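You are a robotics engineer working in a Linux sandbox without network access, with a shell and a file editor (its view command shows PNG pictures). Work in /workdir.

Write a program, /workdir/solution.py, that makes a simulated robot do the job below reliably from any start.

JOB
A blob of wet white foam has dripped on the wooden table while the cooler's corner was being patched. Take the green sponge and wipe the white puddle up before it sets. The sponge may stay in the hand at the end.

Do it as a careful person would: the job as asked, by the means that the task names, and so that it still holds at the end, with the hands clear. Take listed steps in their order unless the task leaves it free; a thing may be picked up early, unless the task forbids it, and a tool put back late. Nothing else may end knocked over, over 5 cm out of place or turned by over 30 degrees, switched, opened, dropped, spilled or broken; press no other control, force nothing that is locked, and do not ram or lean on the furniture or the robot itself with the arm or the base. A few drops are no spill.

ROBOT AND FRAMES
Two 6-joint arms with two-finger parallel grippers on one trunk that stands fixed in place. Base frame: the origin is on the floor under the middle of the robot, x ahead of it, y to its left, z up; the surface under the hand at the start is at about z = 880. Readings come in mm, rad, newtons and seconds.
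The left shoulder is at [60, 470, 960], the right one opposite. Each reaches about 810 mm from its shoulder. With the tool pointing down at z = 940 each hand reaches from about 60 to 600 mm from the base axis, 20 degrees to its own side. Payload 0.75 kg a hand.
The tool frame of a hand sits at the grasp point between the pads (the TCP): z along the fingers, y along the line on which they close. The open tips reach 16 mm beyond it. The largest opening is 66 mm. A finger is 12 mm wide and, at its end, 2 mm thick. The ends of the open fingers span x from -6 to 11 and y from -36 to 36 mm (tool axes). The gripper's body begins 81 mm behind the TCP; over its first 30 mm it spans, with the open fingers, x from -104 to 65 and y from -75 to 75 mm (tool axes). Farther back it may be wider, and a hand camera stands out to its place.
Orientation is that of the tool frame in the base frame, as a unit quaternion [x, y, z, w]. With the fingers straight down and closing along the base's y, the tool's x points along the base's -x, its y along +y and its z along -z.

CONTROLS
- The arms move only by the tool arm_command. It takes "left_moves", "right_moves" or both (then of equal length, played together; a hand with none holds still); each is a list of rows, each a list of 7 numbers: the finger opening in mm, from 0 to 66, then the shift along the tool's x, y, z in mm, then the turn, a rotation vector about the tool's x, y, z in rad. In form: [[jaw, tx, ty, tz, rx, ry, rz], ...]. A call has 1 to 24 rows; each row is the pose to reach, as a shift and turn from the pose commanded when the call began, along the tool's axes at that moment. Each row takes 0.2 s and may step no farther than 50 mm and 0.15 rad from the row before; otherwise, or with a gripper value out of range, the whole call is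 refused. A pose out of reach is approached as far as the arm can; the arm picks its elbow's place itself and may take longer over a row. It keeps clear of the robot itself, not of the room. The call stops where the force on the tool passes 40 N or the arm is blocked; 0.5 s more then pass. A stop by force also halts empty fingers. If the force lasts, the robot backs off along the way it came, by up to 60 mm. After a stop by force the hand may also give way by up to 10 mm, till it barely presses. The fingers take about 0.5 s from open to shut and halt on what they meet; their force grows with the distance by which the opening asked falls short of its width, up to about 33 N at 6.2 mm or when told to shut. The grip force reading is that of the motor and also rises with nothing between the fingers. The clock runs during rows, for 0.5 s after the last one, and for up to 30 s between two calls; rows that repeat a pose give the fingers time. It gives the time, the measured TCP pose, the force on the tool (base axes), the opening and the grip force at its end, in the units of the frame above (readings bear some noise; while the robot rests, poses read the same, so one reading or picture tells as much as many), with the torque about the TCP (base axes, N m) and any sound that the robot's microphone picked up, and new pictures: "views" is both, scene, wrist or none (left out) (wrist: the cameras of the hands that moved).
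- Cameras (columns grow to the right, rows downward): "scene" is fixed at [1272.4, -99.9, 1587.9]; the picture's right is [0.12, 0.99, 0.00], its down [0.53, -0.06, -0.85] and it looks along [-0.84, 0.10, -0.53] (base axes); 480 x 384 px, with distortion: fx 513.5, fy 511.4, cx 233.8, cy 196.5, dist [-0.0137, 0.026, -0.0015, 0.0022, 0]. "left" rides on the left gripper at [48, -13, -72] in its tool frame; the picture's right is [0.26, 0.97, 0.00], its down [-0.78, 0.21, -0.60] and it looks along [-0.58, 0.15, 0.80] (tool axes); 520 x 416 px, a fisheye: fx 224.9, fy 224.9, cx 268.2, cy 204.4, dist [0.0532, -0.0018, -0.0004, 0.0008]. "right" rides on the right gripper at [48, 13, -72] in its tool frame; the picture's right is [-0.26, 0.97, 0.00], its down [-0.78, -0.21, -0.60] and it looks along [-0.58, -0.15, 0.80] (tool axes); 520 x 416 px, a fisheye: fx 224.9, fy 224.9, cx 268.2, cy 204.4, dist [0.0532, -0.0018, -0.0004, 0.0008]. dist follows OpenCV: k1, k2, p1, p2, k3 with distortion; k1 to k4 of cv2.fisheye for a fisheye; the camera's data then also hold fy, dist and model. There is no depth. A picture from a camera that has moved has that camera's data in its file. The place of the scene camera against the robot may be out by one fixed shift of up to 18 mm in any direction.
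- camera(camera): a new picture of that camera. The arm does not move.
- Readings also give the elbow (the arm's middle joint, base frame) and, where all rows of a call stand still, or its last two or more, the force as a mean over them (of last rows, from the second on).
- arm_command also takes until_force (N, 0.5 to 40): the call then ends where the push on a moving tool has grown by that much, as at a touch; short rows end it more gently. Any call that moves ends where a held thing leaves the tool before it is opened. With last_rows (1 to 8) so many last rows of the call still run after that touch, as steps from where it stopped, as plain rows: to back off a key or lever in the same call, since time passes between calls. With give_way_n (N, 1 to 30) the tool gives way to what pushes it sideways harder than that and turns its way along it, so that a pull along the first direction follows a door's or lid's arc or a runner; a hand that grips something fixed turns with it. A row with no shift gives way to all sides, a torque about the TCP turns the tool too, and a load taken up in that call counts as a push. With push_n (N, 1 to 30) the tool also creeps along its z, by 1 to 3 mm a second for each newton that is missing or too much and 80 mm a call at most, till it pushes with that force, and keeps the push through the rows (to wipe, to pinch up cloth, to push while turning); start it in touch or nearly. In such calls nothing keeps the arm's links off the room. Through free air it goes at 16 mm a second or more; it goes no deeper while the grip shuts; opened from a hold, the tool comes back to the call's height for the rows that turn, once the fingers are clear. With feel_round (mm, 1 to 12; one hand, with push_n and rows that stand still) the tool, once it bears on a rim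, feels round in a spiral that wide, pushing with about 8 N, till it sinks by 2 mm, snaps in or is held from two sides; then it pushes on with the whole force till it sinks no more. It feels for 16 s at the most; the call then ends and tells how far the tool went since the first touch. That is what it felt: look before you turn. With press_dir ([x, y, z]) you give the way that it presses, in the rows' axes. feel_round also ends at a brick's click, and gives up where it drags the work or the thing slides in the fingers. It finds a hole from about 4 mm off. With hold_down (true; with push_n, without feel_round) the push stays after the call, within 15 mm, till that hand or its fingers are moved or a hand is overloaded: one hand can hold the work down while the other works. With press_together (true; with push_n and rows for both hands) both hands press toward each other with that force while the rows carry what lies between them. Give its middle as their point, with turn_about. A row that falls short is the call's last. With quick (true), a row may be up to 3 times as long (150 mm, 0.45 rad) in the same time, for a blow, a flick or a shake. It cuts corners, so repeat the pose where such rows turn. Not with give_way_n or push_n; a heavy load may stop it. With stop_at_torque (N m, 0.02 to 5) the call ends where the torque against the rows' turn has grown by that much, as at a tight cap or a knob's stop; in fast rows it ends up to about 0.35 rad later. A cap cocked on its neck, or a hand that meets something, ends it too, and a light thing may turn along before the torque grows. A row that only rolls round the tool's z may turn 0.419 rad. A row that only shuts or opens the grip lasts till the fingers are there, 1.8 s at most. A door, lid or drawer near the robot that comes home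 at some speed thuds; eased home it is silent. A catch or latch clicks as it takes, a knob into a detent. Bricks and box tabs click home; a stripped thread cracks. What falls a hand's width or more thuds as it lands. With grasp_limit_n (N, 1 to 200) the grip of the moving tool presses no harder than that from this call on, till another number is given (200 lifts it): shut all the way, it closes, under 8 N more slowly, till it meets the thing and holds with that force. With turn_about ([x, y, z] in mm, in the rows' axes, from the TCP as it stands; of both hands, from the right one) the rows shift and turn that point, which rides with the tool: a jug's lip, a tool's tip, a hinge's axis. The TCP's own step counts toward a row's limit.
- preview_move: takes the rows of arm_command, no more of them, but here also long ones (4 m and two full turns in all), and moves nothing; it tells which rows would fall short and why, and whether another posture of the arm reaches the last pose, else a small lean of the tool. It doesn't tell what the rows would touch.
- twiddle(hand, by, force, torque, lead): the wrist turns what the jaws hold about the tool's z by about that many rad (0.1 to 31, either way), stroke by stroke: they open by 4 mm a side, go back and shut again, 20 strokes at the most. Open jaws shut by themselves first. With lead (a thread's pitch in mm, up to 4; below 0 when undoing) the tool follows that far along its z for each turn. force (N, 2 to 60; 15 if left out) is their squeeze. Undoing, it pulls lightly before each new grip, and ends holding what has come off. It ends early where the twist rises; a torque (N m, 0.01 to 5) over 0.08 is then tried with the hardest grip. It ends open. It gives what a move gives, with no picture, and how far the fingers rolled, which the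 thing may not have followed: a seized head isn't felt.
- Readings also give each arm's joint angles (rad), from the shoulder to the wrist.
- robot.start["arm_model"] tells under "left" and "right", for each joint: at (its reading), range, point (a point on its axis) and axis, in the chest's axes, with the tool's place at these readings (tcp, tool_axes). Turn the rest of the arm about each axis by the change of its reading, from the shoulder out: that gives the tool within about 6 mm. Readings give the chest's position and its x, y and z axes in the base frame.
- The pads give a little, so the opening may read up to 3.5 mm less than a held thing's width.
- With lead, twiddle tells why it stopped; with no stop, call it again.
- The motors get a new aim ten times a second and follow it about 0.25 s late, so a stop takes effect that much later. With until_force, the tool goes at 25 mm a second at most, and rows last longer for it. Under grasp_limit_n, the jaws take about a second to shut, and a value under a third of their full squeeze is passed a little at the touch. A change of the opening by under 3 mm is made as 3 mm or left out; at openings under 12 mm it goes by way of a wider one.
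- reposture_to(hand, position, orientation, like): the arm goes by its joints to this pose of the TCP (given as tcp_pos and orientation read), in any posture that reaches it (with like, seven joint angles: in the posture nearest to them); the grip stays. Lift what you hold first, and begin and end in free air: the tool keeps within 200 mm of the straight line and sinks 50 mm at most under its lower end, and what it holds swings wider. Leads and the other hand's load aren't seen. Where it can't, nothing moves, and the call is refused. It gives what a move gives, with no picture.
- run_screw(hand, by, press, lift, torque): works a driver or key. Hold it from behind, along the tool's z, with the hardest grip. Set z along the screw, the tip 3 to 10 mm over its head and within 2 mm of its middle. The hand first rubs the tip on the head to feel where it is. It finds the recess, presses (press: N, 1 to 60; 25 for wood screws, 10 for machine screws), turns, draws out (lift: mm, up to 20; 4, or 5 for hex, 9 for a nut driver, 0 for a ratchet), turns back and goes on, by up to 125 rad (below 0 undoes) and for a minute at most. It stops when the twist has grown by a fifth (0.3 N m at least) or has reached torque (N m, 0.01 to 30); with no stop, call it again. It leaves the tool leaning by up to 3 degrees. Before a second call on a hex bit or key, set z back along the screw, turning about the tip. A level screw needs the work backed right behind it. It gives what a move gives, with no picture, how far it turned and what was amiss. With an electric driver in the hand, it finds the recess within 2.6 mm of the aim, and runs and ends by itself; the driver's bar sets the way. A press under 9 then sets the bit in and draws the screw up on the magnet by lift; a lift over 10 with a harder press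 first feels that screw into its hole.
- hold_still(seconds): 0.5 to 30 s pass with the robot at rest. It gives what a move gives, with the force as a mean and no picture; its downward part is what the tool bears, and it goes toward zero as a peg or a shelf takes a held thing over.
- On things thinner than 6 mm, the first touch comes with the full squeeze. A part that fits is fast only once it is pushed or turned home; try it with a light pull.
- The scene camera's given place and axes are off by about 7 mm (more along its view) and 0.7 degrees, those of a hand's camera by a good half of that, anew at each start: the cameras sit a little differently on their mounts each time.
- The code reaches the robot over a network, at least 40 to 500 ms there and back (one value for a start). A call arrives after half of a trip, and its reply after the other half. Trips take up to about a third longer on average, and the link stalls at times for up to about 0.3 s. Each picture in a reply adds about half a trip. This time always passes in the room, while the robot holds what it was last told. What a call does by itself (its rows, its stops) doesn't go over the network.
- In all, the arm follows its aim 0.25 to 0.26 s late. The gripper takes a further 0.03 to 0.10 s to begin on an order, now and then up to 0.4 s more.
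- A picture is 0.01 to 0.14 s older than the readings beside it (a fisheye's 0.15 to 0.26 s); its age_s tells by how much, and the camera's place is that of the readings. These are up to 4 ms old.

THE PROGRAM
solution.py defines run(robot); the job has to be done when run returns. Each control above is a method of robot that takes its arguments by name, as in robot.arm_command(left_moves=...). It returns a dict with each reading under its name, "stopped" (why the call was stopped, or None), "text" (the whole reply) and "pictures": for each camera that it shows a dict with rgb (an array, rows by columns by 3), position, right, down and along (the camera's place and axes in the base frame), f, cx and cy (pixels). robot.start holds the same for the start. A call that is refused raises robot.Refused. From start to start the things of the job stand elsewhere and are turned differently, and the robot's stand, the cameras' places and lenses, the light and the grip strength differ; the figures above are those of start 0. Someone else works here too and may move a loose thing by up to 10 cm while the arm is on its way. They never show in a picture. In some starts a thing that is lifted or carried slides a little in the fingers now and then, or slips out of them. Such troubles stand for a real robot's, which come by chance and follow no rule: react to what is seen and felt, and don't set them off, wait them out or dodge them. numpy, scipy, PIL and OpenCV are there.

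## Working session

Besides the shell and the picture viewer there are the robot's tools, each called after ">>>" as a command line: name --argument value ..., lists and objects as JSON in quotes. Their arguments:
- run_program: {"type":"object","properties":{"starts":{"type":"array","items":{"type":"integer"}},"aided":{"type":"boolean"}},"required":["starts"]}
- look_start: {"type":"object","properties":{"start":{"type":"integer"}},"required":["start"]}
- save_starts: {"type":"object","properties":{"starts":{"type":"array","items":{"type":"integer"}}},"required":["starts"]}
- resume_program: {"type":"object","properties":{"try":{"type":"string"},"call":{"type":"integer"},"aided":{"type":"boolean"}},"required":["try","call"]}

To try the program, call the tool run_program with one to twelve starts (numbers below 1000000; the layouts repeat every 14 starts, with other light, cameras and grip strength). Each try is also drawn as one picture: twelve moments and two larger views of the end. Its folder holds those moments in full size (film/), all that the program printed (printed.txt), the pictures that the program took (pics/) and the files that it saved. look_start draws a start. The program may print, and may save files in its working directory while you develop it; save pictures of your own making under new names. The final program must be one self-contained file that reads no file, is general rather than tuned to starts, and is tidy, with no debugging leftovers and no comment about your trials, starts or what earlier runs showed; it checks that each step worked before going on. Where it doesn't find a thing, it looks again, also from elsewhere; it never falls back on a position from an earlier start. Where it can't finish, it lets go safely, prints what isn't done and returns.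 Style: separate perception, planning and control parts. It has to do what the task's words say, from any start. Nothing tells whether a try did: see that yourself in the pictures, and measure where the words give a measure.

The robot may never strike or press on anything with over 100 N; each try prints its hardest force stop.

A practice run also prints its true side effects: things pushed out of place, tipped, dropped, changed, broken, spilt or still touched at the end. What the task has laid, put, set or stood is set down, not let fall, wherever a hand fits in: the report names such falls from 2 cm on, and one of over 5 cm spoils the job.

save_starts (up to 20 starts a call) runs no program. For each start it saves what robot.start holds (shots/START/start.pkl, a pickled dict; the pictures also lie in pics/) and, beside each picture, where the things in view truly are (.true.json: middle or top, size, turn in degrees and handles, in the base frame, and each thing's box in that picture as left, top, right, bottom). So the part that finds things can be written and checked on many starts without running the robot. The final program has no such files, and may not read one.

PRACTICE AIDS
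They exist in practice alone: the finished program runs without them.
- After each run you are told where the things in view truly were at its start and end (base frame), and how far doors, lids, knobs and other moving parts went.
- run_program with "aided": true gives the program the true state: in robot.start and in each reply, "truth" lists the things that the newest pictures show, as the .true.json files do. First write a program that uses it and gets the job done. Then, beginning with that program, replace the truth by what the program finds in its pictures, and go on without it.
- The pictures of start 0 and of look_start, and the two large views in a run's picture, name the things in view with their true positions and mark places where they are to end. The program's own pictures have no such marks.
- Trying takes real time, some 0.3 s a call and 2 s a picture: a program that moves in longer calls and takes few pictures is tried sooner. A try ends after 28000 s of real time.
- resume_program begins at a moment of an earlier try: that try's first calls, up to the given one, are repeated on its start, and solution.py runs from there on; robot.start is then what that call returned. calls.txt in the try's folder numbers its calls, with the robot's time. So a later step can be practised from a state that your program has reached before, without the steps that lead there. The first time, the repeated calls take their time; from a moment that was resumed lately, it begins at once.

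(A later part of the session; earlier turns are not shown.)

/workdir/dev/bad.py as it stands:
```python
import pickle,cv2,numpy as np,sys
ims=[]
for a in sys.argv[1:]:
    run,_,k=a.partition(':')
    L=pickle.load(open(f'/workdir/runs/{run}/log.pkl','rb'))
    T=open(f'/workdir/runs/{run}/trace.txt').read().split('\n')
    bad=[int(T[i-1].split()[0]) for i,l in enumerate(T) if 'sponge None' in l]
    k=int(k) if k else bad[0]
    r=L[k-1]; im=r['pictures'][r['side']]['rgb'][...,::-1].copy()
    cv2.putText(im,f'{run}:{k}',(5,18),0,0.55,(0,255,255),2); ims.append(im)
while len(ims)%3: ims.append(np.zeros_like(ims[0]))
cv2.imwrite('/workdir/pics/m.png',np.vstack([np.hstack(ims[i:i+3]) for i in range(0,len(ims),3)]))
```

```bash
cd /workdir; python dev/summ.py 012; for s in 1 15; do echo == $s; grep -n "" runs/012_start$s/trace.txt | sed -n 1,75p | cut -c1-230; done
```

```text
012_start1 t77 r puddle ['599.9 52.1'] left [] drift [3.] moved 0 steers 7 stops 1 gf 0.0-0.0 |  NOT DONE
012_start2 t105 lr puddle ['551.6 46.'] left ['0'] drift [ 6. 10.] moved 0 steers 15 stops 4 gf 7.5-10.6 |  
012_start8 t122 r puddle ['548.4 -3.'] left [] drift [] moved 0 steers 10 stops 0 gf 0.0-0.0 | the sponge does not stay where it was seen. the sponge does not stay where it was seen. the sponge does not stay where it was seen. the sponge does not stay where it was seen. the sponge does not stay where it was seen. the sponge has moved or is out of shape. the sponge has moved or is out of shape. the sponge has moved or is out of shape. the sponge has moved or is out of shape. the sponge has moved or is out of shape. the sponge has moved or is out of shape. the sponge has moved or is out of shape. the sponge has moved or is out of shape. the sponge has moved or is out of shape. the sponge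 has moved or is out of shape. NOT DONE
012_start10 t180 r puddle ['505.8 7.6'] left ['0'] drift [11.] moved 9 steers 66 stops 7 gf 7.2-10.9 | a finger has caught on the sponge. a finger has caught on the sponge. the sponge has moved or is out of shape. a finger has caught on the sponge. the sponge has moved or is out of shape. a finger has caught on the sponge. a finger has caught on the sponge. the strokes are stopped again and again. 
012_start11 t201 r puddle ['553.3 52.9'] left [] drift [3. 2.] moved 18 steers 76 stops 1 gf 0.0-0.0 | the sponge has moved or is out of shape. the sponge has moved or is out of shape. the sponge has moved or is out of shape. the sponge has moved or is out of shape. the sponge has moved or is out of shape. the sponge has moved or is out of shape. the sponge has moved or is out of shape. the sponge has moved or is out of shape. the sponge has moved or is out of shape. the sponge has moved or is out of shape. the sponge has moved or is out of shape. a finger has caught on the sponge. the sponge has moved or is out of shape. the sponge has moved or is out of shape. NOT DONE
012_start12 t132 r puddle ['554.2 2.'] left [] drift [] moved 0 steers 28 stops 0 gf 0.0-0.0 | the sponge has moved or is out of shape. the sponge has moved or is out of shape. the sponge has moved or is out of shape. the sponge has moved or is out of shape. the sponge has moved or is out of shape. the sponge has moved or is out of shape. the sponge has moved or is out of shape. the sponge has moved or is out of shape. the sponge has moved or is out of shape. the sponge has moved or is out of shape. the sponge has moved or is out of shape. the sponge has moved or is out of shape. the sponge has moved or is out of shape. the sponge has moved or is out of shape. the sponge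 has moved or is out of shape. NOT DONE
012_start13 t163 r puddle ['552.3 -1.2'] left [] drift [3.] moved 0 steers 56 stops 1 gf 0.0-0.0 | the sponge has moved or is out of shape. the sponge has moved or is out of shape. the sponge has moved or is out of shape. the sponge has moved or is out of shape. the sponge has moved or is out of shape. the sponge has moved or is out of shape. the sponge has moved or is out of shape. the sponge has moved or is out of shape. the sponge has moved or is out of shape. the sponge has moved or is out of shape. the sponge has moved or is out of shape. the sponge has moved or is out of shape. the sponge has moved or is out of shape. NOT DONE
012_start14 t179 lr puddle ['602.1 104.5'] left ['0'] drift [14.  5.] moved 11 steers 49 stops 3 gf 6.7-10.1 | the sponge has moved or is out of shape. the sponge has moved or is out of shape. a finger has caught on the sponge. the sponge has moved or is out of shape. the sponge has moved or is out of shape. a finger has caught on the sponge. 
012_start15 t82 r puddle ['599.9 51.7'] left [] drift [3.] moved 0 steers 8 stops 1 gf 0.0-0.0 |  NOT DONE
012_start16 t117 lr puddle ['550.3 48.2'] left ['0'] drift [6. 9.] moved 1 steers 23 stops 6 gf 7.4-9.6 | the sponge has moved or is out of shape. a finger has caught on the sponge. the left hand was stopped: stopped in row 5 (l 
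== 1
1:1 2.3 r survey/measure_puddle/make_room aim [ 300.1 -432.3 1080. ] err [ 2.3  1.2 -2.5] rot [0.3 0.3 0.2] F [12.7  2.2  5.2] jaw 66.0 0.0  T [381.0, -150.0, 896.0] 912.0
2:2 4.9 l survey/measure_puddle aim [ 508.4  126.2 1064.5] err [-2.3  0.1 -1.6] rot [0.1 0.5 0.4] F [-6.2  2.  -1.6] jaw 66.0 0.0  T [381.0, -150.0, 896.0] 912.0
3:3 7.1 l survey/measure_puddle aim [587.4  73.1 956.2] err [-2.7 -0.   1. ] rot [-0.6  0.2 -0.1] F [-25.1  17.6  -6.6] jaw 66.0 0.0  T [381.0, -150.0, 896.0] 912.0
4:     puddle [array([600.6,  55. , 880. ]), array([600.1,  53.2, 880. ])] -> [599.9  52.1 880. ] [-0.8  0.3]
5:4 10.3 l pick_up/approach/make_room aim [ 300.1  432.5 1080. ] err [ 3.4  0.2 -2.8] rot [-0.7 -0.1 -0.1] F [10.2 -2.8  4.9] jaw 66.0 0.0  T [381.0, -150.0, 896.0] 912.0
6:5 13.0 r pick_up/approach aim [ 341.6 -170.7  994. ] err [-2.4 -5.   0.4] rot [-0.2  0.   0. ] F [ -7.7 -11.5  -3.2] jaw 66.0 0.0  T [381.0, -150.0, 896.0] 912.0
7:     sponge (array([ 385.1, -149.4,  896.6]), '20.6', array([ 0.4, -0.1]), '0.18') eyes 2
8:6 14.9 r straddle/steer aim [ 379.4 -147.5  975.1] err [-3.3 -2.8  1.8] rot [-0.1  0.2  0.2] F [-11.3 -10.6  -2.1] jaw 66.0 0.1  T [381.0, -150.0, 896.0] 912.0
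9:     sponge (array([ 384. , -148.5,  896.5]), '20.3', array([ 0.7, -0.4]), '0.25') eyes 3
10:     offset [ 0.7  1.1 49.6] twist -0.5
11:7 16.6 r straddle/steer aim [ 379.1 -148.9  957.5] err [0.3 0.2 6.9] rot [ 0.5 -0.6 -0.2] F [3.2 2.5 7.2] jaw 66.0 0.2  T [381.0, -150.0, 896.0] 912.0
12:     sponge (array([ 383.2, -149.1,  895.8]), '20.2', array([ 0.8, -0.2]), '0.27') eyes 3
13:     offset [ 5.5  1.9 37.8] twist -0.2
14:8 18.1 r straddle/steer aim [ 374.6 -152.5  938.7] err [0.9 0.3 7.2] rot [ 0.5 -0.7 -0.1] F [3.3 1.8 6.7] jaw 66.0 0.1  T [381.0, -150.0, 896.0] 912.0
15:     sponge (array([ 382.4, -149.7,  896.1]), '20.5', array([ 0.4, -0.2]), '0.28') eyes 3
16:     offset [ 1.6  0.2 19. ] twist -0.0
17:9 19.3 r straddle/steer aim [ 373.1 -153.3  927.7] err [1.4 1.1 6.9] rot [ 0.6 -0.6 -0. ] F [2.2 2.9 6.5] jaw 66.0 0.0  T [381.0, -150.0, 896.0] 912.0
18:     sponge (array([ 382.6, -149.8,  896.3]), '20.5', array([ 0.3, -0.1]), '0.37') eyes 3
19:     offset [0.4 0.6 7.5] twist 0.0
20:10 20.5 r straddle/steer aim [ 372.9 -154.   928.2] err [1.1 1.3 5.5] rot [ 0.5 -0.6 -0.1] F [3.5 3.3 6.7] jaw 66.0 0.0  T [381.0, -150.0, 896.0] 912.0
21:     sponge (array([ 382.5, -149.8,  896.7]), '20.5', array([ 0.3, -0.1]), '0.37') eyes 3
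22:     offset [-0.1  0.4  6.1] twist 0.0
23:11 22.0 r straddle/steer aim [ 373.1 -154.3  916.1] err [0.7 1.8 7.3] rot [ 0.5 -0.7  0.2] F [1.7 2.7 7.1] jaw 66.0 0.0  T [381.0, -150.0, 896.0] 912.0
24:     sponge (array([ 382.4, -149.6,  896.7]), '20.5', array([ 0.3, -0.1]), '0.45') eyes 3
25:     offset [-0.2  0.4 -4.1] twist -0.2
26:12 23.4 r straddle/steer aim [ 373.4 -154.6  899.2] err [-0.   1.5  7.7] rot [ 0.6 -0.7  0.1] F [1.8 3.3 7.4] jaw 66.0 0.0  T [381.0, -150.0, 896.0] 912.0
27:     sponge (array([ 382.5, -149.5,  896.6]), '20.6', array([ 0.2, -0. ]), '0.56') eyes 3
28:     offset [ -0.9  -0.2 -20.6] twist -0.1
29:13 25.1 r pick_up/set_jaw aim [ 373.4 -154.6  899.2] err [0.2 1.8 7.5] rot [ 0.7 -0.6 -0. ] F [-4.2 -4.2 -2.4] jaw 34.2 9.5 STOP stopped in row 2 (right hand): the held thing left the tool; the commanded pose is now the measure
30:14 26.5 r pick_up/set_jaw aim [ 373.4 -154.6  899.2] err [0.9 1.7 7.9] rot [ 0.9 -0.7 -0. ] F [-0.3  2.3  6.6] jaw 34.2 8.7  T [382.0, -150.0, 897.0] 913.0
31:15 28.2 r pick_up aim [ 373.4 -154.6  964.9] err [ -1.4  -2.4 -13.6] rot [-1.2  0.8 -0.1] F [-1.4 -1.1 -9.6] jaw 33.8 8.0  T [379.0, -154.0, 937.0] 957.0
32:16 31.1 r hand_over aim [430.2 -39.6 962. ] err [-1.4 -0.7  2.5] rot [-0.  -0.6 -0.2] F [-18.1 -16.4  -5.3] jaw 33.8 8.3  T [429.0, -31.0, 951.0] 970.0
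33:17 32.4 r hand_over/put_down/press_down aim [430.2 -39.6 918. ] err [0.4 0.6 8.4] rot [ 0.2 -0.6  0.2] F [4.1 3.1 6.6] jaw 33.8 8.3  T [431.0, -30.0, 914.0] 932.0
34:18 33.6 r hand_over/put_down/press_down aim [430.2 -39.6 901.6] err [0.4 0.6 9.3] rot [ 0.3 -0.7  0.2] F [4.  4.3 8. ] jaw 33.8 8.7  T [431.0, -30.0, 898.0] 916.0
35:19 34.5 r hand_over/put_down/press_down aim [430.2 -39.6 894.6] err [ 0.9  1.6 12.9] rot [ 0.6 -0.9  0.1] F [4.2 2.6 9.1] jaw 34.0 9.4  T [431.0, -30.0, 897.0] 913.0
36:20 37.2 r hand_over/put_down/set_jaw aim [430.2 -39.6 894.6] err [ 0.7  2.  13. ] rot [ 0.7 -0.7 -0. ] F [-3.2 -2.2 -1.2] jaw 66.0 0.1  T [431.0, -29.0, 896.0] 912.0
37:21 39.8 r hand_over/put_down aim [ 430.2  -39.6 1004. ] err [  0.    0.6 -17.8] rot [-1.4  1.4  0.2] F [-4.8 -5.  -8.9] jaw 66.0 0.1  T [436.0, -27.0, 947.0] 973.0
38:     sponge None eyes 3
39:22 43.2 r pick_up/approach/make_room aim [ 300.1 -432.3 1080. ] err [ 3.   2.3 -0.7] rot [0.5 0.  0.7] F [11.7  1.9  5. ] jaw 66.0 0.1  T [302.0, -434.0, 1041.0] 1075.0
40:23 46.9 l pick_up/approach aim [416.3  22.2 994. ] err [ 3.   3.8 -1.8] rot [-0.1  0.   0.3] F [-13.8  12.   -3. ] jaw 66.0 0.0  T [300.0, -434.0, 1041.0] 1077.0
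41:     sponge None eyes 3
42:24 49.6 l pick_up/approach/search/all_views aim [ 337.3  154.6 1070. ] err [ 5.7 -0.8 -9.6] rot [0.5 0.7 0.1] F [ 10.7 -10.8   4. ] jaw 66.0 0.1  T [299.0, -434.0, 1042.0] 1078.0
43:25 51.7 l pick_up/approach/search/all_views aim [ 428.7  268.7 1070. ] err [ 1.3  2.4 -4.7] rot [-0.1  0.6 -0.2] F [-5.2  2.1 -3.9] jaw 66.0 0.0  T [298.0, -434.0, 1042.0] 1078.0
44:26 54.5 l pick_up/approach/search/all_views aim [ 243.9   59.4 1070. ] err [ 4.4  2.9 -1.7] rot [-0.2 -0.1  0.6] F [-5.9 14.2 -7.9] jaw 66.0 0.1  T [298.0, -433.0, 1042.0] 1079.0
45:27 56.5 l pick_up/approach/search/all_views aim [ 403.3   79.4 1070. ] err [ 0.6  3.4 -1.1] rot [ 0.2  0.5 -0.1] F [-13.8  12.2  -7.2] jaw 66.0 0.0  T [298.0, -433.0, 1043.0] 1079.0
46:28 60.0 l pick_up/approach/search/all_views aim [ 400.1  470.1 1070. ] err [  4.7   1.3 -10.5] rot [-0.9  1.   0.1] F [ 5.7 -0.5 -1.8] jaw 66.0 0.0  T [297.0, -433.0, 1043.0] 1079.0
47:29 61.7 l search/all_views/make_room aim [ 300.1  432.5 1080. ] err [ 7.   1.6 -6.3] rot [-0.8  0.2 -0. ] F [11.  -0.2  5.3] jaw 66.0 0.0  T [297.0, -433.0, 1043.0] 1079.0
48:30 64.4 r pick_up/approach/search/all_views aim [ 337.3 -154.4 1070. ] err [-4.1 -3.2  1.2] rot [-0.1 -0.   0. ] F [ -8.3 -11.6  -7.7] jaw 66.0 0.0  T [342.0, -155.0, 1033.0] 1062.0
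49:31 66.5 r pick_up/approach/search/all_views aim [ 428.7 -268.5 1070. ] err [-2.4 -1.   2.2] rot [ 0.4 -0.2  0.3] F [-14.4  -6.8  -8.9] jaw 66.0 0.1  T [435.0, -270.0, 1034.0] 1063.0
50:32 69.3 r pick_up/approach/search/all_views aim [ 243.9  -59.2 1070. ] err [-0.2 -2.8  1.5] rot [-0.1 -0.6 -0.1] F [ -5.9 -16.9 -10.8] jaw 66.0 0.1  T [251.0, -59.0, 1032.0] 1064.0
51:33 71.3 r pick_up/approach/search/all_views aim [ 403.3  -79.2 1070. ] err [-3.9 -2.   1.9] rot [-0.3  0.   0.6] F [-13.6 -14.9  -8.9] jaw 66.0 0.0  T [410.0, -78.0, 1033.0] 1062.0
52:34 74.7 r pick_up/approach/search/all_views aim [ 400.1 -469.9 1070. ] err [ 2.7  0.3 -5.9] rot [0.7 0.5 0. ] F [ 6.   0.7 -0.5] jaw 66.0 0.1  T [405.0, -476.0, 1023.0] 1059.0
53:35 76.0 l let_go/rise aim [ 300.1  432.5 1080. ] err [ 3.5  1.4 -7. ] rot [-0.7  0.5 -0.1] F [ 5.3 -0.8  0.5] jaw 66.0 0.0  T [404.0, -475.0, 1024.0] 1060.0
54:36 77.0 r let_go/rise aim [ 400.1 -469.9 1070. ] err [ 2.4  0.2 -5.9] rot [0.7 0.5 0. ] F [ 6.9  0.5 -0.4] jaw 66.0 0.0  T [404.0, -475.0, 1024.0] 1060.0
== 15
1:1 2.5 r survey/measure_puddle/make_room aim [ 300.  -432.4 1080.1] err [ 1.4  1.3 -2.4] rot [0.3 0.3 0.1] F [11.4  2.1  5.5] jaw 66.0 0.0  T [381.0, -150.0, 896.0] 912.0
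2:2 5.1 l survey/measure_puddle aim [ 501.9  134.8 1064.5] err [-2.9  2.3  3. ] rot [-0.1  0.1  0.2] F [ 0.1 -0.7  4. ] jaw 66.0 0.1  T [381.0, -150.0, 896.0] 912.0
3:3 7.5 l survey/measure_puddle aim [591.5  72.6 946.8] err [-1.3 -0.2  0.7] rot [-0.1  0.1  0.2] F [-24.8  17.9  -5.6] jaw 66.0 0.1  T [381.0, -150.0, 896.0] 912.0
4:     puddle [array([602.8,  53.2, 880. ]), array([600.7,  52.3, 880. ])] -> [599.9  51.7 880. ] [-0.5  0.7]
5:4 10.8 l pick_up/approach/make_room aim [ 300.   432.4 1080.1] err [ 4.9  0.3 -5.2] rot [-0.7  0.1 -0.2] F [10.1 -2.7  5.2] jaw 66.0 0.0  T [381.0, -150.0, 896.0] 912.0
6:5 13.6 r pick_up/approach aim [ 331.4 -174.9  994. ] err [-1.4 -2.4 -1.5] rot [-0.1  0.  -0.2] F [ -8.1 -11.8  -3.1] jaw 66.0 0.1  T [381.0, -150.0, 896.0] 912.0
7:     sponge (array([ 384.6, -149.7,  896. ]), '20.5', array([ 0.9, -0.4]), '0.21') eyes 2
8:6 15.6 r straddle/steer aim [ 377.8 -150.6  976.3] err [-2.7  1.1  2.3] rot [ 0.4 -0.3 -0. ] F [-10.4 -12.   -5.6] jaw 66.0 0.2  T [381.0, -150.0, 896.0] 912.0
9:     sponge (array([ 384.5, -148.5,  895.9]), '20.3', array([ 1. , -0.6]), '0.26') eyes 3
10:     offset [-0.3  2.5 51.8] twist -0.4
11:7 17.3 r straddle/steer aim [ 379.  -152.9  956.5] err [-1.7  2.9  8.5] rot [ 0.7 -0.6  0. ] F [0.7 3.6 7. ] jaw 66.0 0.0  T [381.0, -150.0, 896.0] 912.0
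12:     sponge (array([ 383.3, -149.3,  895.8]), '20.4', array([ 1.1, -0.4]), '0.28') eyes 3
13:     offset [ 3.   1.6 38.4] twist -0.4
14:8 18.9 r straddle/steer aim [ 376.7 -155.4  937.1] err [-0.3  2.5  8.6] rot [ 0.7 -0.5 -0.1] F [1.8 3.4 7.4] jaw 66.0 0.0  T [381.0, -150.0, 896.0] 912.0
15:     sponge (array([ 383. , -149.3,  896. ]), '20.5', array([ 0.8, -0.4]), '0.27') eyes 3
16:     offset [ 1.4 -0.9 18.9] twist -0.2
17:9 20.2 r straddle/steer aim [ 375.1 -155.1  926.3] err [0.6 1.1 8.6] rot [ 0.7 -0.5 -0.1] F [2.7 1.7 6.9] jaw 66.0 0.1  T [381.0, -150.0, 896.0] 912.0
18:     sponge (array([ 382.9, -149.6,  896.2]), '20.6', array([ 0.7, -0.2]), '0.35') eyes 3
19:     offset [ 0.5 -1.5  7.9] twist -0.1
20:10 21.5 r straddle/steer aim [ 374.2 -153.8  926.4] err [0.6 0.2 7.7] rot [ 0.6 -0.6 -0.3] F [1.5 0.7 6.3] jaw 66.0 0.0  T [381.0, -150.0, 896.0] 912.0
21:     sponge (array([ 382.9, -149.6,  896.3]), '20.6', array([ 0.7, -0.1]), '0.37') eyes 3
22:     offset [-0.2 -0.9  7. ] twist 0.0
23:11 22.9 r straddle/steer aim [ 374.  -153.   927.4] err [ 0.2 -0.2  5.7] rot [ 0.5 -0.5 -0.1] F [-4.1 -4.7  2.1] jaw 66.0 0.0  T [381.0, -150.0, 896.0] 912.0
24:     sponge (array([ 383. , -149.7,  896. ]), '20.6', array([ 0.7, -0.2]), '0.37') eyes 3
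25:     offset [-0.7 -0.1  6.2] twist -0.1
26:12 24.4 r straddle/steer aim [ 374.7 -152.7  915.2] err [0.1 0.6 7.9] rot [ 0.7 -0.5 -0.1] F [2.4 2.5 6.3] jaw 66.0 0.0  T [381.0, -150.0, 896.0] 912.0
27:     sponge (array([ 382.6, -149.7,  896.1]), '20.6', array([ 0.5, -0.1]), '0.42') eyes 3
28:     offset [ 0.6  0.6 -3.9] twist -0.1
29:13 26.0 r straddle/steer aim [ 374.3 -153.4  898. ] err [-0.   1.   8.8] rot [ 0.7 -0.6 -0. ] F [1.5 3.6 7.2] jaw 66.0 0.0  T [381.0, -150.0, 896.0] 912.0
30:     sponge (array([ 382.5, -149.5,  896.3]), '20.6', array([ 0.6, -0.1]), '0.54') eyes 3
31:     offset [  0.1   0.3 -20.4] twist -0.1
32:14 28.5 r pick_up/set_jaw aim [ 374.3 -153.4  898. ] err [0.3 0.1 8.2] rot [ 0.6 -0.3 -0. ] F [1.4 1.7 1.3] jaw 37.6 7.1 STOP stopped in row 3 (right hand): the held thing left the tool; the commanded pose is now the measured o
33:15 29.9 r pick_up/set_jaw aim [ 374.3 -153.4  898. ] err [0.5 0.5 8.1] rot [ 0.5 -0.5 -0. ] F [-3.8 -5.5  5.9] jaw 36.4 8.3  T [381.0, -151.0, 896.0] 913.0
34:16 31.7 r pick_up aim [ 374.3 -153.4  964.8] err [ -2.4  -0.4 -13.3] rot [-1.1  1.  -0.1] F [ -1.1  -1.1 -10.3] jaw 36.0 7.9  T [378.0, -152.0, 938.0] 957.0
35:17 34.8 r hand_over aim [429.8 -48.5 962. ] err [-2.5 -0.9  3.1] rot [-0.  -0.4 -0.1] F [-18.6 -15.2  -6.2] jaw 36.0 7.7  T [427.0, -42.0, 953.0] 971.0
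36:18 36.2 r hand_over/put_down/press_down aim [429.8 -48.5 918. ] err [-0.7  1.1  7.7] rot [ 0.3 -0.6  0.2] F [3.7 4.2 6. ] jaw 36.0 7.7  T [429.0, -40.0, 913.0] 931.0
37:19 37.4 r hand_over/put_down/press_down aim [429.8 -48.5 902.3] err [0.2 1.7 8.6] rot [ 0.3 -0.8  0.1] F [4.  4.1 6.7] jaw 36.0 7.2  T [430.0, -39.0, 898.0] 916.0
38:20 38.4 r hand_over/put_down/press_down aim [429.8 -48.5 895.3] err [ 0.9  3.  11.8] rot [ 0.7 -1.   0. ] F [3.9 3.9 9.2] jaw 36.4 8.8  T [431.0, -38.0, 897.0] 913.0
39:21 40.4 r hand_over/put_down/set_jaw aim [429.8 -48.5 895.3] err [ 1.   2.9 11.4] rot [ 0.7 -1.   0. ] F [-0.3 -0.7 -0.9] jaw 66.0 0.1  T [431.0, -38.0, 896.0] 912.0
40:22 43.0 r hand_over/put_down aim [ 429.8  -48.5 1004. ] err [ -1.    0.4 -20.4] rot [-1.6  1.3  0.3] F [-2.6 -2.7 -8.9] jaw 66.0 0.1  T [436.0, -37.0, 943.0] 969.0
41:     sponge None eyes 3
42:23 46.6 r pick_up/approach/make_room aim [ 300.  -432.4 1080.1] err [ 5.9  4.  -4.1] rot [ 0.3 -0.2  0.6] F [11.9  2.4  5.8] jaw 66.0 0.1  T [305.0, -433.0, 1037.0] 1070.0
43:24 50.5 l pick_up/approach aim [416.5  12.4 994. ] err [ 1.3  3.  -4.3] rot [0.1 0.4 0.3] F [-13.7  13.2  -3.2] jaw 66.0 0.1  T [302.0, -433.0, 1037.0] 1072.0
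44:     sponge None eyes 3
45:25 53.4 l pick_up/approach/search/all_views aim [ 337.2  154.5 1070.1] err [  6.2   0.5 -12. ] rot [0.1 1.1 0. ] F [ 11.4 -11.5   4. ] jaw 66.0 0.1  T [301.0, -433.0, 1038.0] 1072.0
46:26 55.5 l pick_up/approach/search/all_views aim [ 428.6  268.6 1070.1] err [ -0.3   1.1 -10.3] rot [ 0.   1.3 -0.3] F [-6.3  2.8 -6.6] jaw 66.0 0.2  T [300.0, -433.0, 1038.0] 1073.0
47:27 58.5 l pick_up/approach/search/all_views aim [ 243.8   59.3 1070.1] err [ 4.2  4.4 -1.2] rot [-0.2  0.1  0.4] F [-5.9 14.4 -8.8] jaw 66.0 0.1  T [300.0, -432.0, 1038.0] 1073.0
48:28 60.6 l pick_up/approach/search/all_views aim [ 403.2   79.3 1070.1] err [-3.5  2.9 -2.5] rot [ 0.1  0.7 -0.6] F [-12.   13.2  -6.8] jaw 66.0 0.1  T [299.0, -432.0, 1038.0] 1073.0
49:29 64.1 l pick_up/approach/search/all_views aim [ 400.   470.  1070.1] err [  5.    2.  -12.6] rot [-0.9  1.1 -0.2] F [12.1 -0.6  1.8] jaw 66.0 0.1  T [299.0, -432.0, 1038.0] 1074.0
50:30 66.1 l search/all_views/make_room aim [ 300.   432.4 1080.1] err [ 7.  4. -6.] rot [-0.7  0.6  0.2] F [ 9.9 -0.3  4.2] jaw 66.0 0.0  T [299.0, -432.0, 1038.0] 1074.0
51:31 68.9 r pick_up/approach/search/all_views aim [ 337.2 -154.5 1070.1] err [-1.6 -5.2  1. ] rot [-0.4 -0.1 -0.2] F [-10.2 -12.   -6.2] jaw 66.0 0.0  T [342.0, -156.0, 1035.0] 1061.0
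52:32 71.1 r pick_up/approach/search/all_views aim [ 428.6 -268.6 1070.1] err [-3.7 -0.8  0.2] rot [0.4 0.1 0.2] F [-13.7  -6.2  -7.5] jaw 66.0 0.1  T [433.0, -269.0, 1033.0] 1060.0
53:33 74.0 r pick_up/approach/search/all_views aim [ 243.8  -59.3 1070.1] err [-1.1 -2.4  1.7] rot [-0.1 -0.7 -0.2] F [ -7.1 -16.8  -9.4] jaw 66.0 0.0  T [250.0, -59.0, 1032.0] 1063.0
54:34 76.2 r pick_up/approach/search/all_views aim [ 403.2  -79.3 1070.1] err [-2.4 -0.9  2.5] rot [-0.3 -0.1  0.2] F [-10.5 -10.6  -5.9] jaw 66.0 0.2  T [410.0, -77.0, 1035.0] 1062.0
55:35 79.8 r pick_up/approach/search/all_views aim [ 400.  -470.  1070.1] err [ 4.1 -1.5 -4. ] rot [ 0.8  0.3 -0.2] F [15.3  1.1  4.3] jaw 66.0 0.1  T [404.0, -475.0, 1028.0] 1061.0
56:36 81.4 l let_go/rise aim [ 300.   432.4 1080.1] err [ 3.9  3.9 -6.7] rot [-0.6  0.9  0.1] F [ 6.  -0.1  0.7] jaw 66.0 0.1  T [404.0, -475.0, 1028.0] 1060.0
57:37 82.4 r let_go/rise aim [ 400.  -470.  1070.1] err [ 3.4 -1.4 -4.2] rot [ 0.8  0.5 -0.1] F [13.7  1.5  3.5] jaw 66.0 0.0  T [404.0, -475.0, 1028.0] 1060.0
```

```bash
cd /workdir; python dev/bad.py 012_start1:12 012_start1:15 012_start1:21 012_start15:13 012_start15:16 012_start15:22; ls runs/012_start1 runs/012_start1/film; cat runs/012_start1/printed.txt; sed -n 18,24p runs/012_start1/calls.txt | cut -c1-300
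```

```text
runs/012_start1:
calls.txt
film
film.png
log.pkl
pics
printed.txt
solution.py
trace.txt

runs/012_start1/film:
00_0s.png
01_7s.png
02_18s.png
03_23s.png
04_31s.png
05_43s.png
06_47s.png
07_60s.png
08_60s.png
09_66s.png
10_75s.png
11_77s.png
Not done: the puddle is not known to be wiped up, because the sponge is nowhere to be seen.
calls 36 t 77.0
18 33.6 s arm_command
19 34.5 s arm_command
20 37.2 s arm_command
21 39.8 s arm_command
22 43.2 s arm_command
23 46.9 s arm_command
24 47.2 s camera
```

View /workdir/pics/m.png

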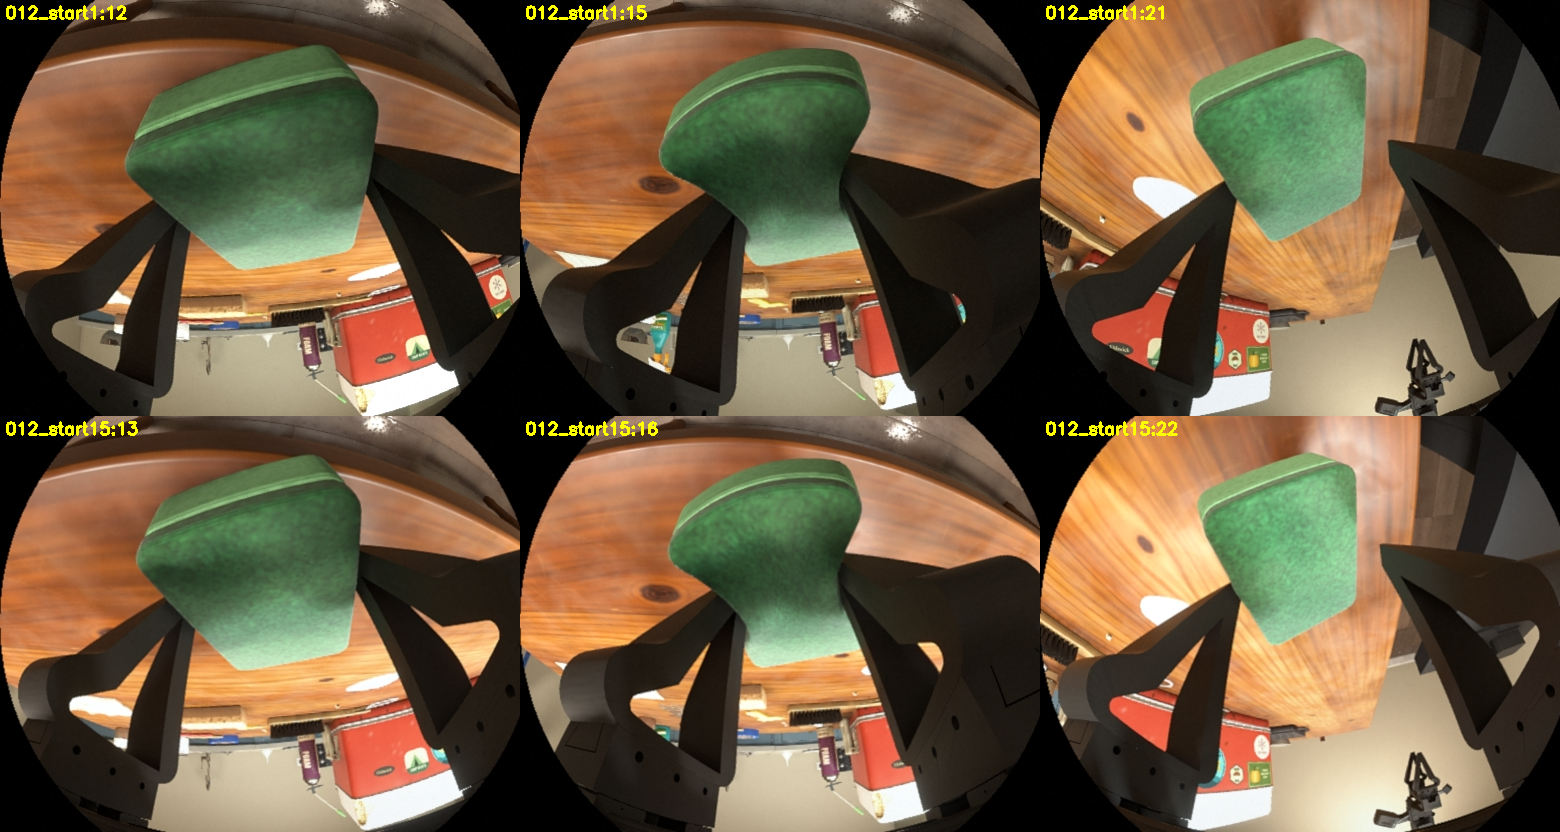

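```bash
cd /workdir; for d in runs/009* runs/010* runs/011* runs/012*; do grep -H -B1 -A1 "put_down/set_jaw" $d/trace.txt | sed -e 's/runs\///; s/\/trace.txt//; s/hand_over\///; s/put_down\///' | cut -c1-200; done
```

```text
009_start0-18 31.6 r press_down aim [400.8 -46.8 888.6] err [ 1.4  2.7 12. ] rot [ 0.8 -0.6 -0. ] F [2.2 2.5 9.4] jaw 36.2 8.7  T [399.0, -31.0, 896.0] 912.0
009_start0:19 33.0 r set_jaw aim [400.8 -46.8 888.6] err [1.  2.3 7.5] rot [ 0.3 -0.2  0. ] F [1.3 2.2 5. ] jaw 65.9 0.0  T [399.0, -31.0, 896.0] 912.0
009_start0-20 34.9 r rise aim [400.8 -46.8 994. ] err [ -0.9   1.  -20.9] rot [-1.6  1.6  0.2] F [-1.1  0.8 -8.2] jaw 65.9 0.1  T [409.0, -30.0, 896.0] 912.0
010_start3-17 32.9 r press_down aim [401.1 -77.9 896.4] err [ 1.9  3.  10.6] rot [ 0.8 -0.7 -0.2] F [ 2.6  2.9 10.8] jaw 37.4 9.0  T [402.0, -68.0, 896.0] 912.0
010_start3:18 34.5 r set_jaw aim [401.1 -77.9 896.4] err [1.  2.  5.6] rot [ 0.4 -0.2 -0.2] F [1.2 2.1 5. ] jaw 66.0 0.2  T [401.0, -68.0, 896.0] 912.0
010_start3-19 37.0 r put_down aim [ 401.1  -77.9 1004. ] err [  0.6   1.  -16.2] rot [-1.2  1.6 -0. ] F [ 1.9  0.8 -9.3] jaw 66.0 0.0  T [397.0, -69.0, 896.0] 912.0
010_start5-18 34.5 r press_down aim [402.3 -40.9 892.2] err [ 3.   1.4 14.3] rot [ 0.8 -1.2  0.2] F [1.9 1.8 7.8] jaw 37.0 8.5  T [402.0, -28.0, 897.0] 913.0
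010_start5:19 36.8 r set_jaw aim [402.3 -40.9 892.2] err [ 3.1  1.3 13.9] rot [ 0.8 -1.3  0.1] F [-1.6 -1.5 -0.3] jaw 65.9 0.0  T [403.0, -27.0, 896.0] 912.0
010_start5-20 39.3 r put_down aim [ 402.3  -40.9 1004. ] err [  0.2  -1.4 -17.4] rot [-1.4  1.   0.2] F [-0.8 -0.4 -7.4] jaw 65.9 0.1  T [398.0, -29.0, 896.0] 912.0
012_start1-19 34.5 r press_down aim [430.2 -39.6 894.6] err [ 0.9  1.6 12.9] rot [ 0.6 -0.9  0.1] F [4.2 2.6 9.1] jaw 34.0 9.4  T [431.0, -30.0, 897.0] 913.0
012_start1:20 37.2 r set_jaw aim [430.2 -39.6 894.6] err [ 0.7  2.  13. ] rot [ 0.7 -0.7 -0. ] F [-3.2 -2.2 -1.2] jaw 66.0 0.1  T [431.0, -29.0, 896.0] 912.0
012_start1-21 39.8 r put_down aim [ 430.2  -39.6 1004. ] err [  0.    0.6 -17.8] rot [-1.4  1.4  0.2] F [-4.8 -5.  -8.9] jaw 66.0 0.1  T [436.0, -27.0, 947.0] 973.0
012_start11-129 196.3 r let_go/press_down aim [ 531.8 -115.4  902.2] err [2.1 0.3 5.2] rot [ 0.2 -0.4 -0. ] F [13.2  8.1  6.3] jaw 36.3 8.6  T [534.0, -102.0, 897.0] 913.0
012_start11:130 198.7 r let_go/set_jaw aim [ 531.8 -115.4  902.2] err [2.1 0.9 5.6] rot [ 0.3 -0.1 -0. ] F [-10.6  -5.8  -2.3] jaw 66.0 0.1  T [534.0, -101.0, 896.0] 912.0
012_start11-131 201.2 r let_go/put_down aim [ 531.8 -115.4 1004. ] err [ 1.4 -0.9  8.3] rot [ 0.5 -0.8  0. ] F [-12.9  -7.9  -2.7] jaw 66.0 0.0  T [539.0, -99.0, 974.0] 998.0
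012_start13-19 34.2 r press_down aim [382.1 -61.4 894.6] err [ 1.9  2.6 10.9] rot [ 1.  -0.8  0. ] F [1.8 1.9 8.6] jaw 36.4 8.4  T [390.0, -50.0, 897.0] 913.0
012_start13:20 35.7 r set_jaw aim [382.1 -61.4 894.6] err [1.5 1.8 6.8] rot [ 0.7 -0.4  0. ] F [1.4 1.4 5.6] jaw 66.1 0.0  T [390.0, -51.0, 896.0] 912.0
012_start13-21 38.1 r put_down aim [ 382.1  -61.4 1004. ] err [  1.2   0.3 -16.9] rot [-1.6  1.1 -0.2] F [ 0.1 -0.5 -8.1] jaw 66.1 0.1  T [389.0, -55.0, 896.0] 912.0
012_start14-67 104.5 r press_down aim [384.3 -73.7 894.3] err [ 2.4  1.6 12.7] rot [ 0.9 -0.9 -0. ] F [2.2 4.1 9. ] jaw 36.5 8.2  T [385.0, -69.0, 897.0] 913.0
012_start14:68 105.9 r set_jaw aim [384.3 -73.7 894.3] err [1.8 1.2 7.9] rot [ 0.5 -0.5  0.1] F [-0.6 -1.9  3.1] jaw 65.5 0.1  T [385.0, -70.0, 896.0] 912.0
012_start14-69 108.4 r put_down aim [ 384.3  -73.7 1004. ] err [  0.1   0.8 -16.2] rot [-1.8  0.9 -0. ] F [-0.6 -0.9 -8.9] jaw 65.5 0.1  T [384.0, -71.0, 896.0] 912.0
012_start15-20 38.4 r press_down aim [429.8 -48.5 895.3] err [ 0.9  3.  11.8] rot [ 0.7 -1.   0. ] F [3.9 3.9 9.2] jaw 36.4 8.8  T [431.0, -38.0, 897.0] 913.0
012_start15:21 40.4 r set_jaw aim [429.8 -48.5 895.3] err [ 1.   2.9 11.4] rot [ 0.7 -1.   0. ] F [-0.3 -0.7 -0.9] jaw 66.0 0.1  T [431.0, -38.0, 896.0] 912.0
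012_start15-22 43.0 r put_down aim [ 429.8  -48.5 1004. ] err [ -1.    0.4 -20.4] rot [-1.6  1.3  0.3] F [-2.6 -2.7 -8.9] jaw 66.0 0.1  T [436.0, -37.0, 943.0] 969.0
012_start16-28 41.9 r press_down aim [379.8 -27.  896.6] err [ 2.3  1.9 11. ] rot [ 0.5 -0.8 -0.1] F [3.1 3.5 8.9] jaw 36.4 8.1  T [380.0, -17.0, 897.0] 913.0
012_start16:29 43.7 r set_jaw aim [379.8 -27.  896.6] err [ 2.3  1.9 10.9] rot [ 0.5 -0.8 -0.1] F [0.5 1.  1. ] jaw 66.1 0.1  T [380.0, -16.0, 896.0] 912.0
012_start16-30 46.0 r put_down aim [ 379.8  -27.  1004. ] err [ -0.5   0.4 -20. ] rot [-1.5  1.2  0.2] F [-0.4  0.5 -7.8] jaw 66.1 0.1  T [383.0, -18.0, 896.0] 912.0
012_start2-22 35.6 r press_down aim [389.7 -27.4 895. ] err [ 2.7  0.8 12.9] rot [ 0.7 -1.   0. ] F [1.5 2.3 9. ] jaw 36.5 8.6  T [390.0, -18.0, 896.0] 912.0
012_start2:23 37.8 r set_jaw aim [389.7 -27.4 895. ] err [ 2.7  1.  12.7] rot [ 0.7 -1.   0. ] F [0.8 0.8 0.2] jaw 66.0 0.1  T [391.0, -17.0, 896.0] 912.0
012_start2-24 40.3 r put_down aim [ 389.7  -27.4 1004. ] err [  0.7  -0.  -21.3] rot [-1.6  1.2  0.1] F [ 0.4 -0.1 -8.2] jaw 66.0 0.0  T [402.0, -19.0, 896.0] 912.0
```

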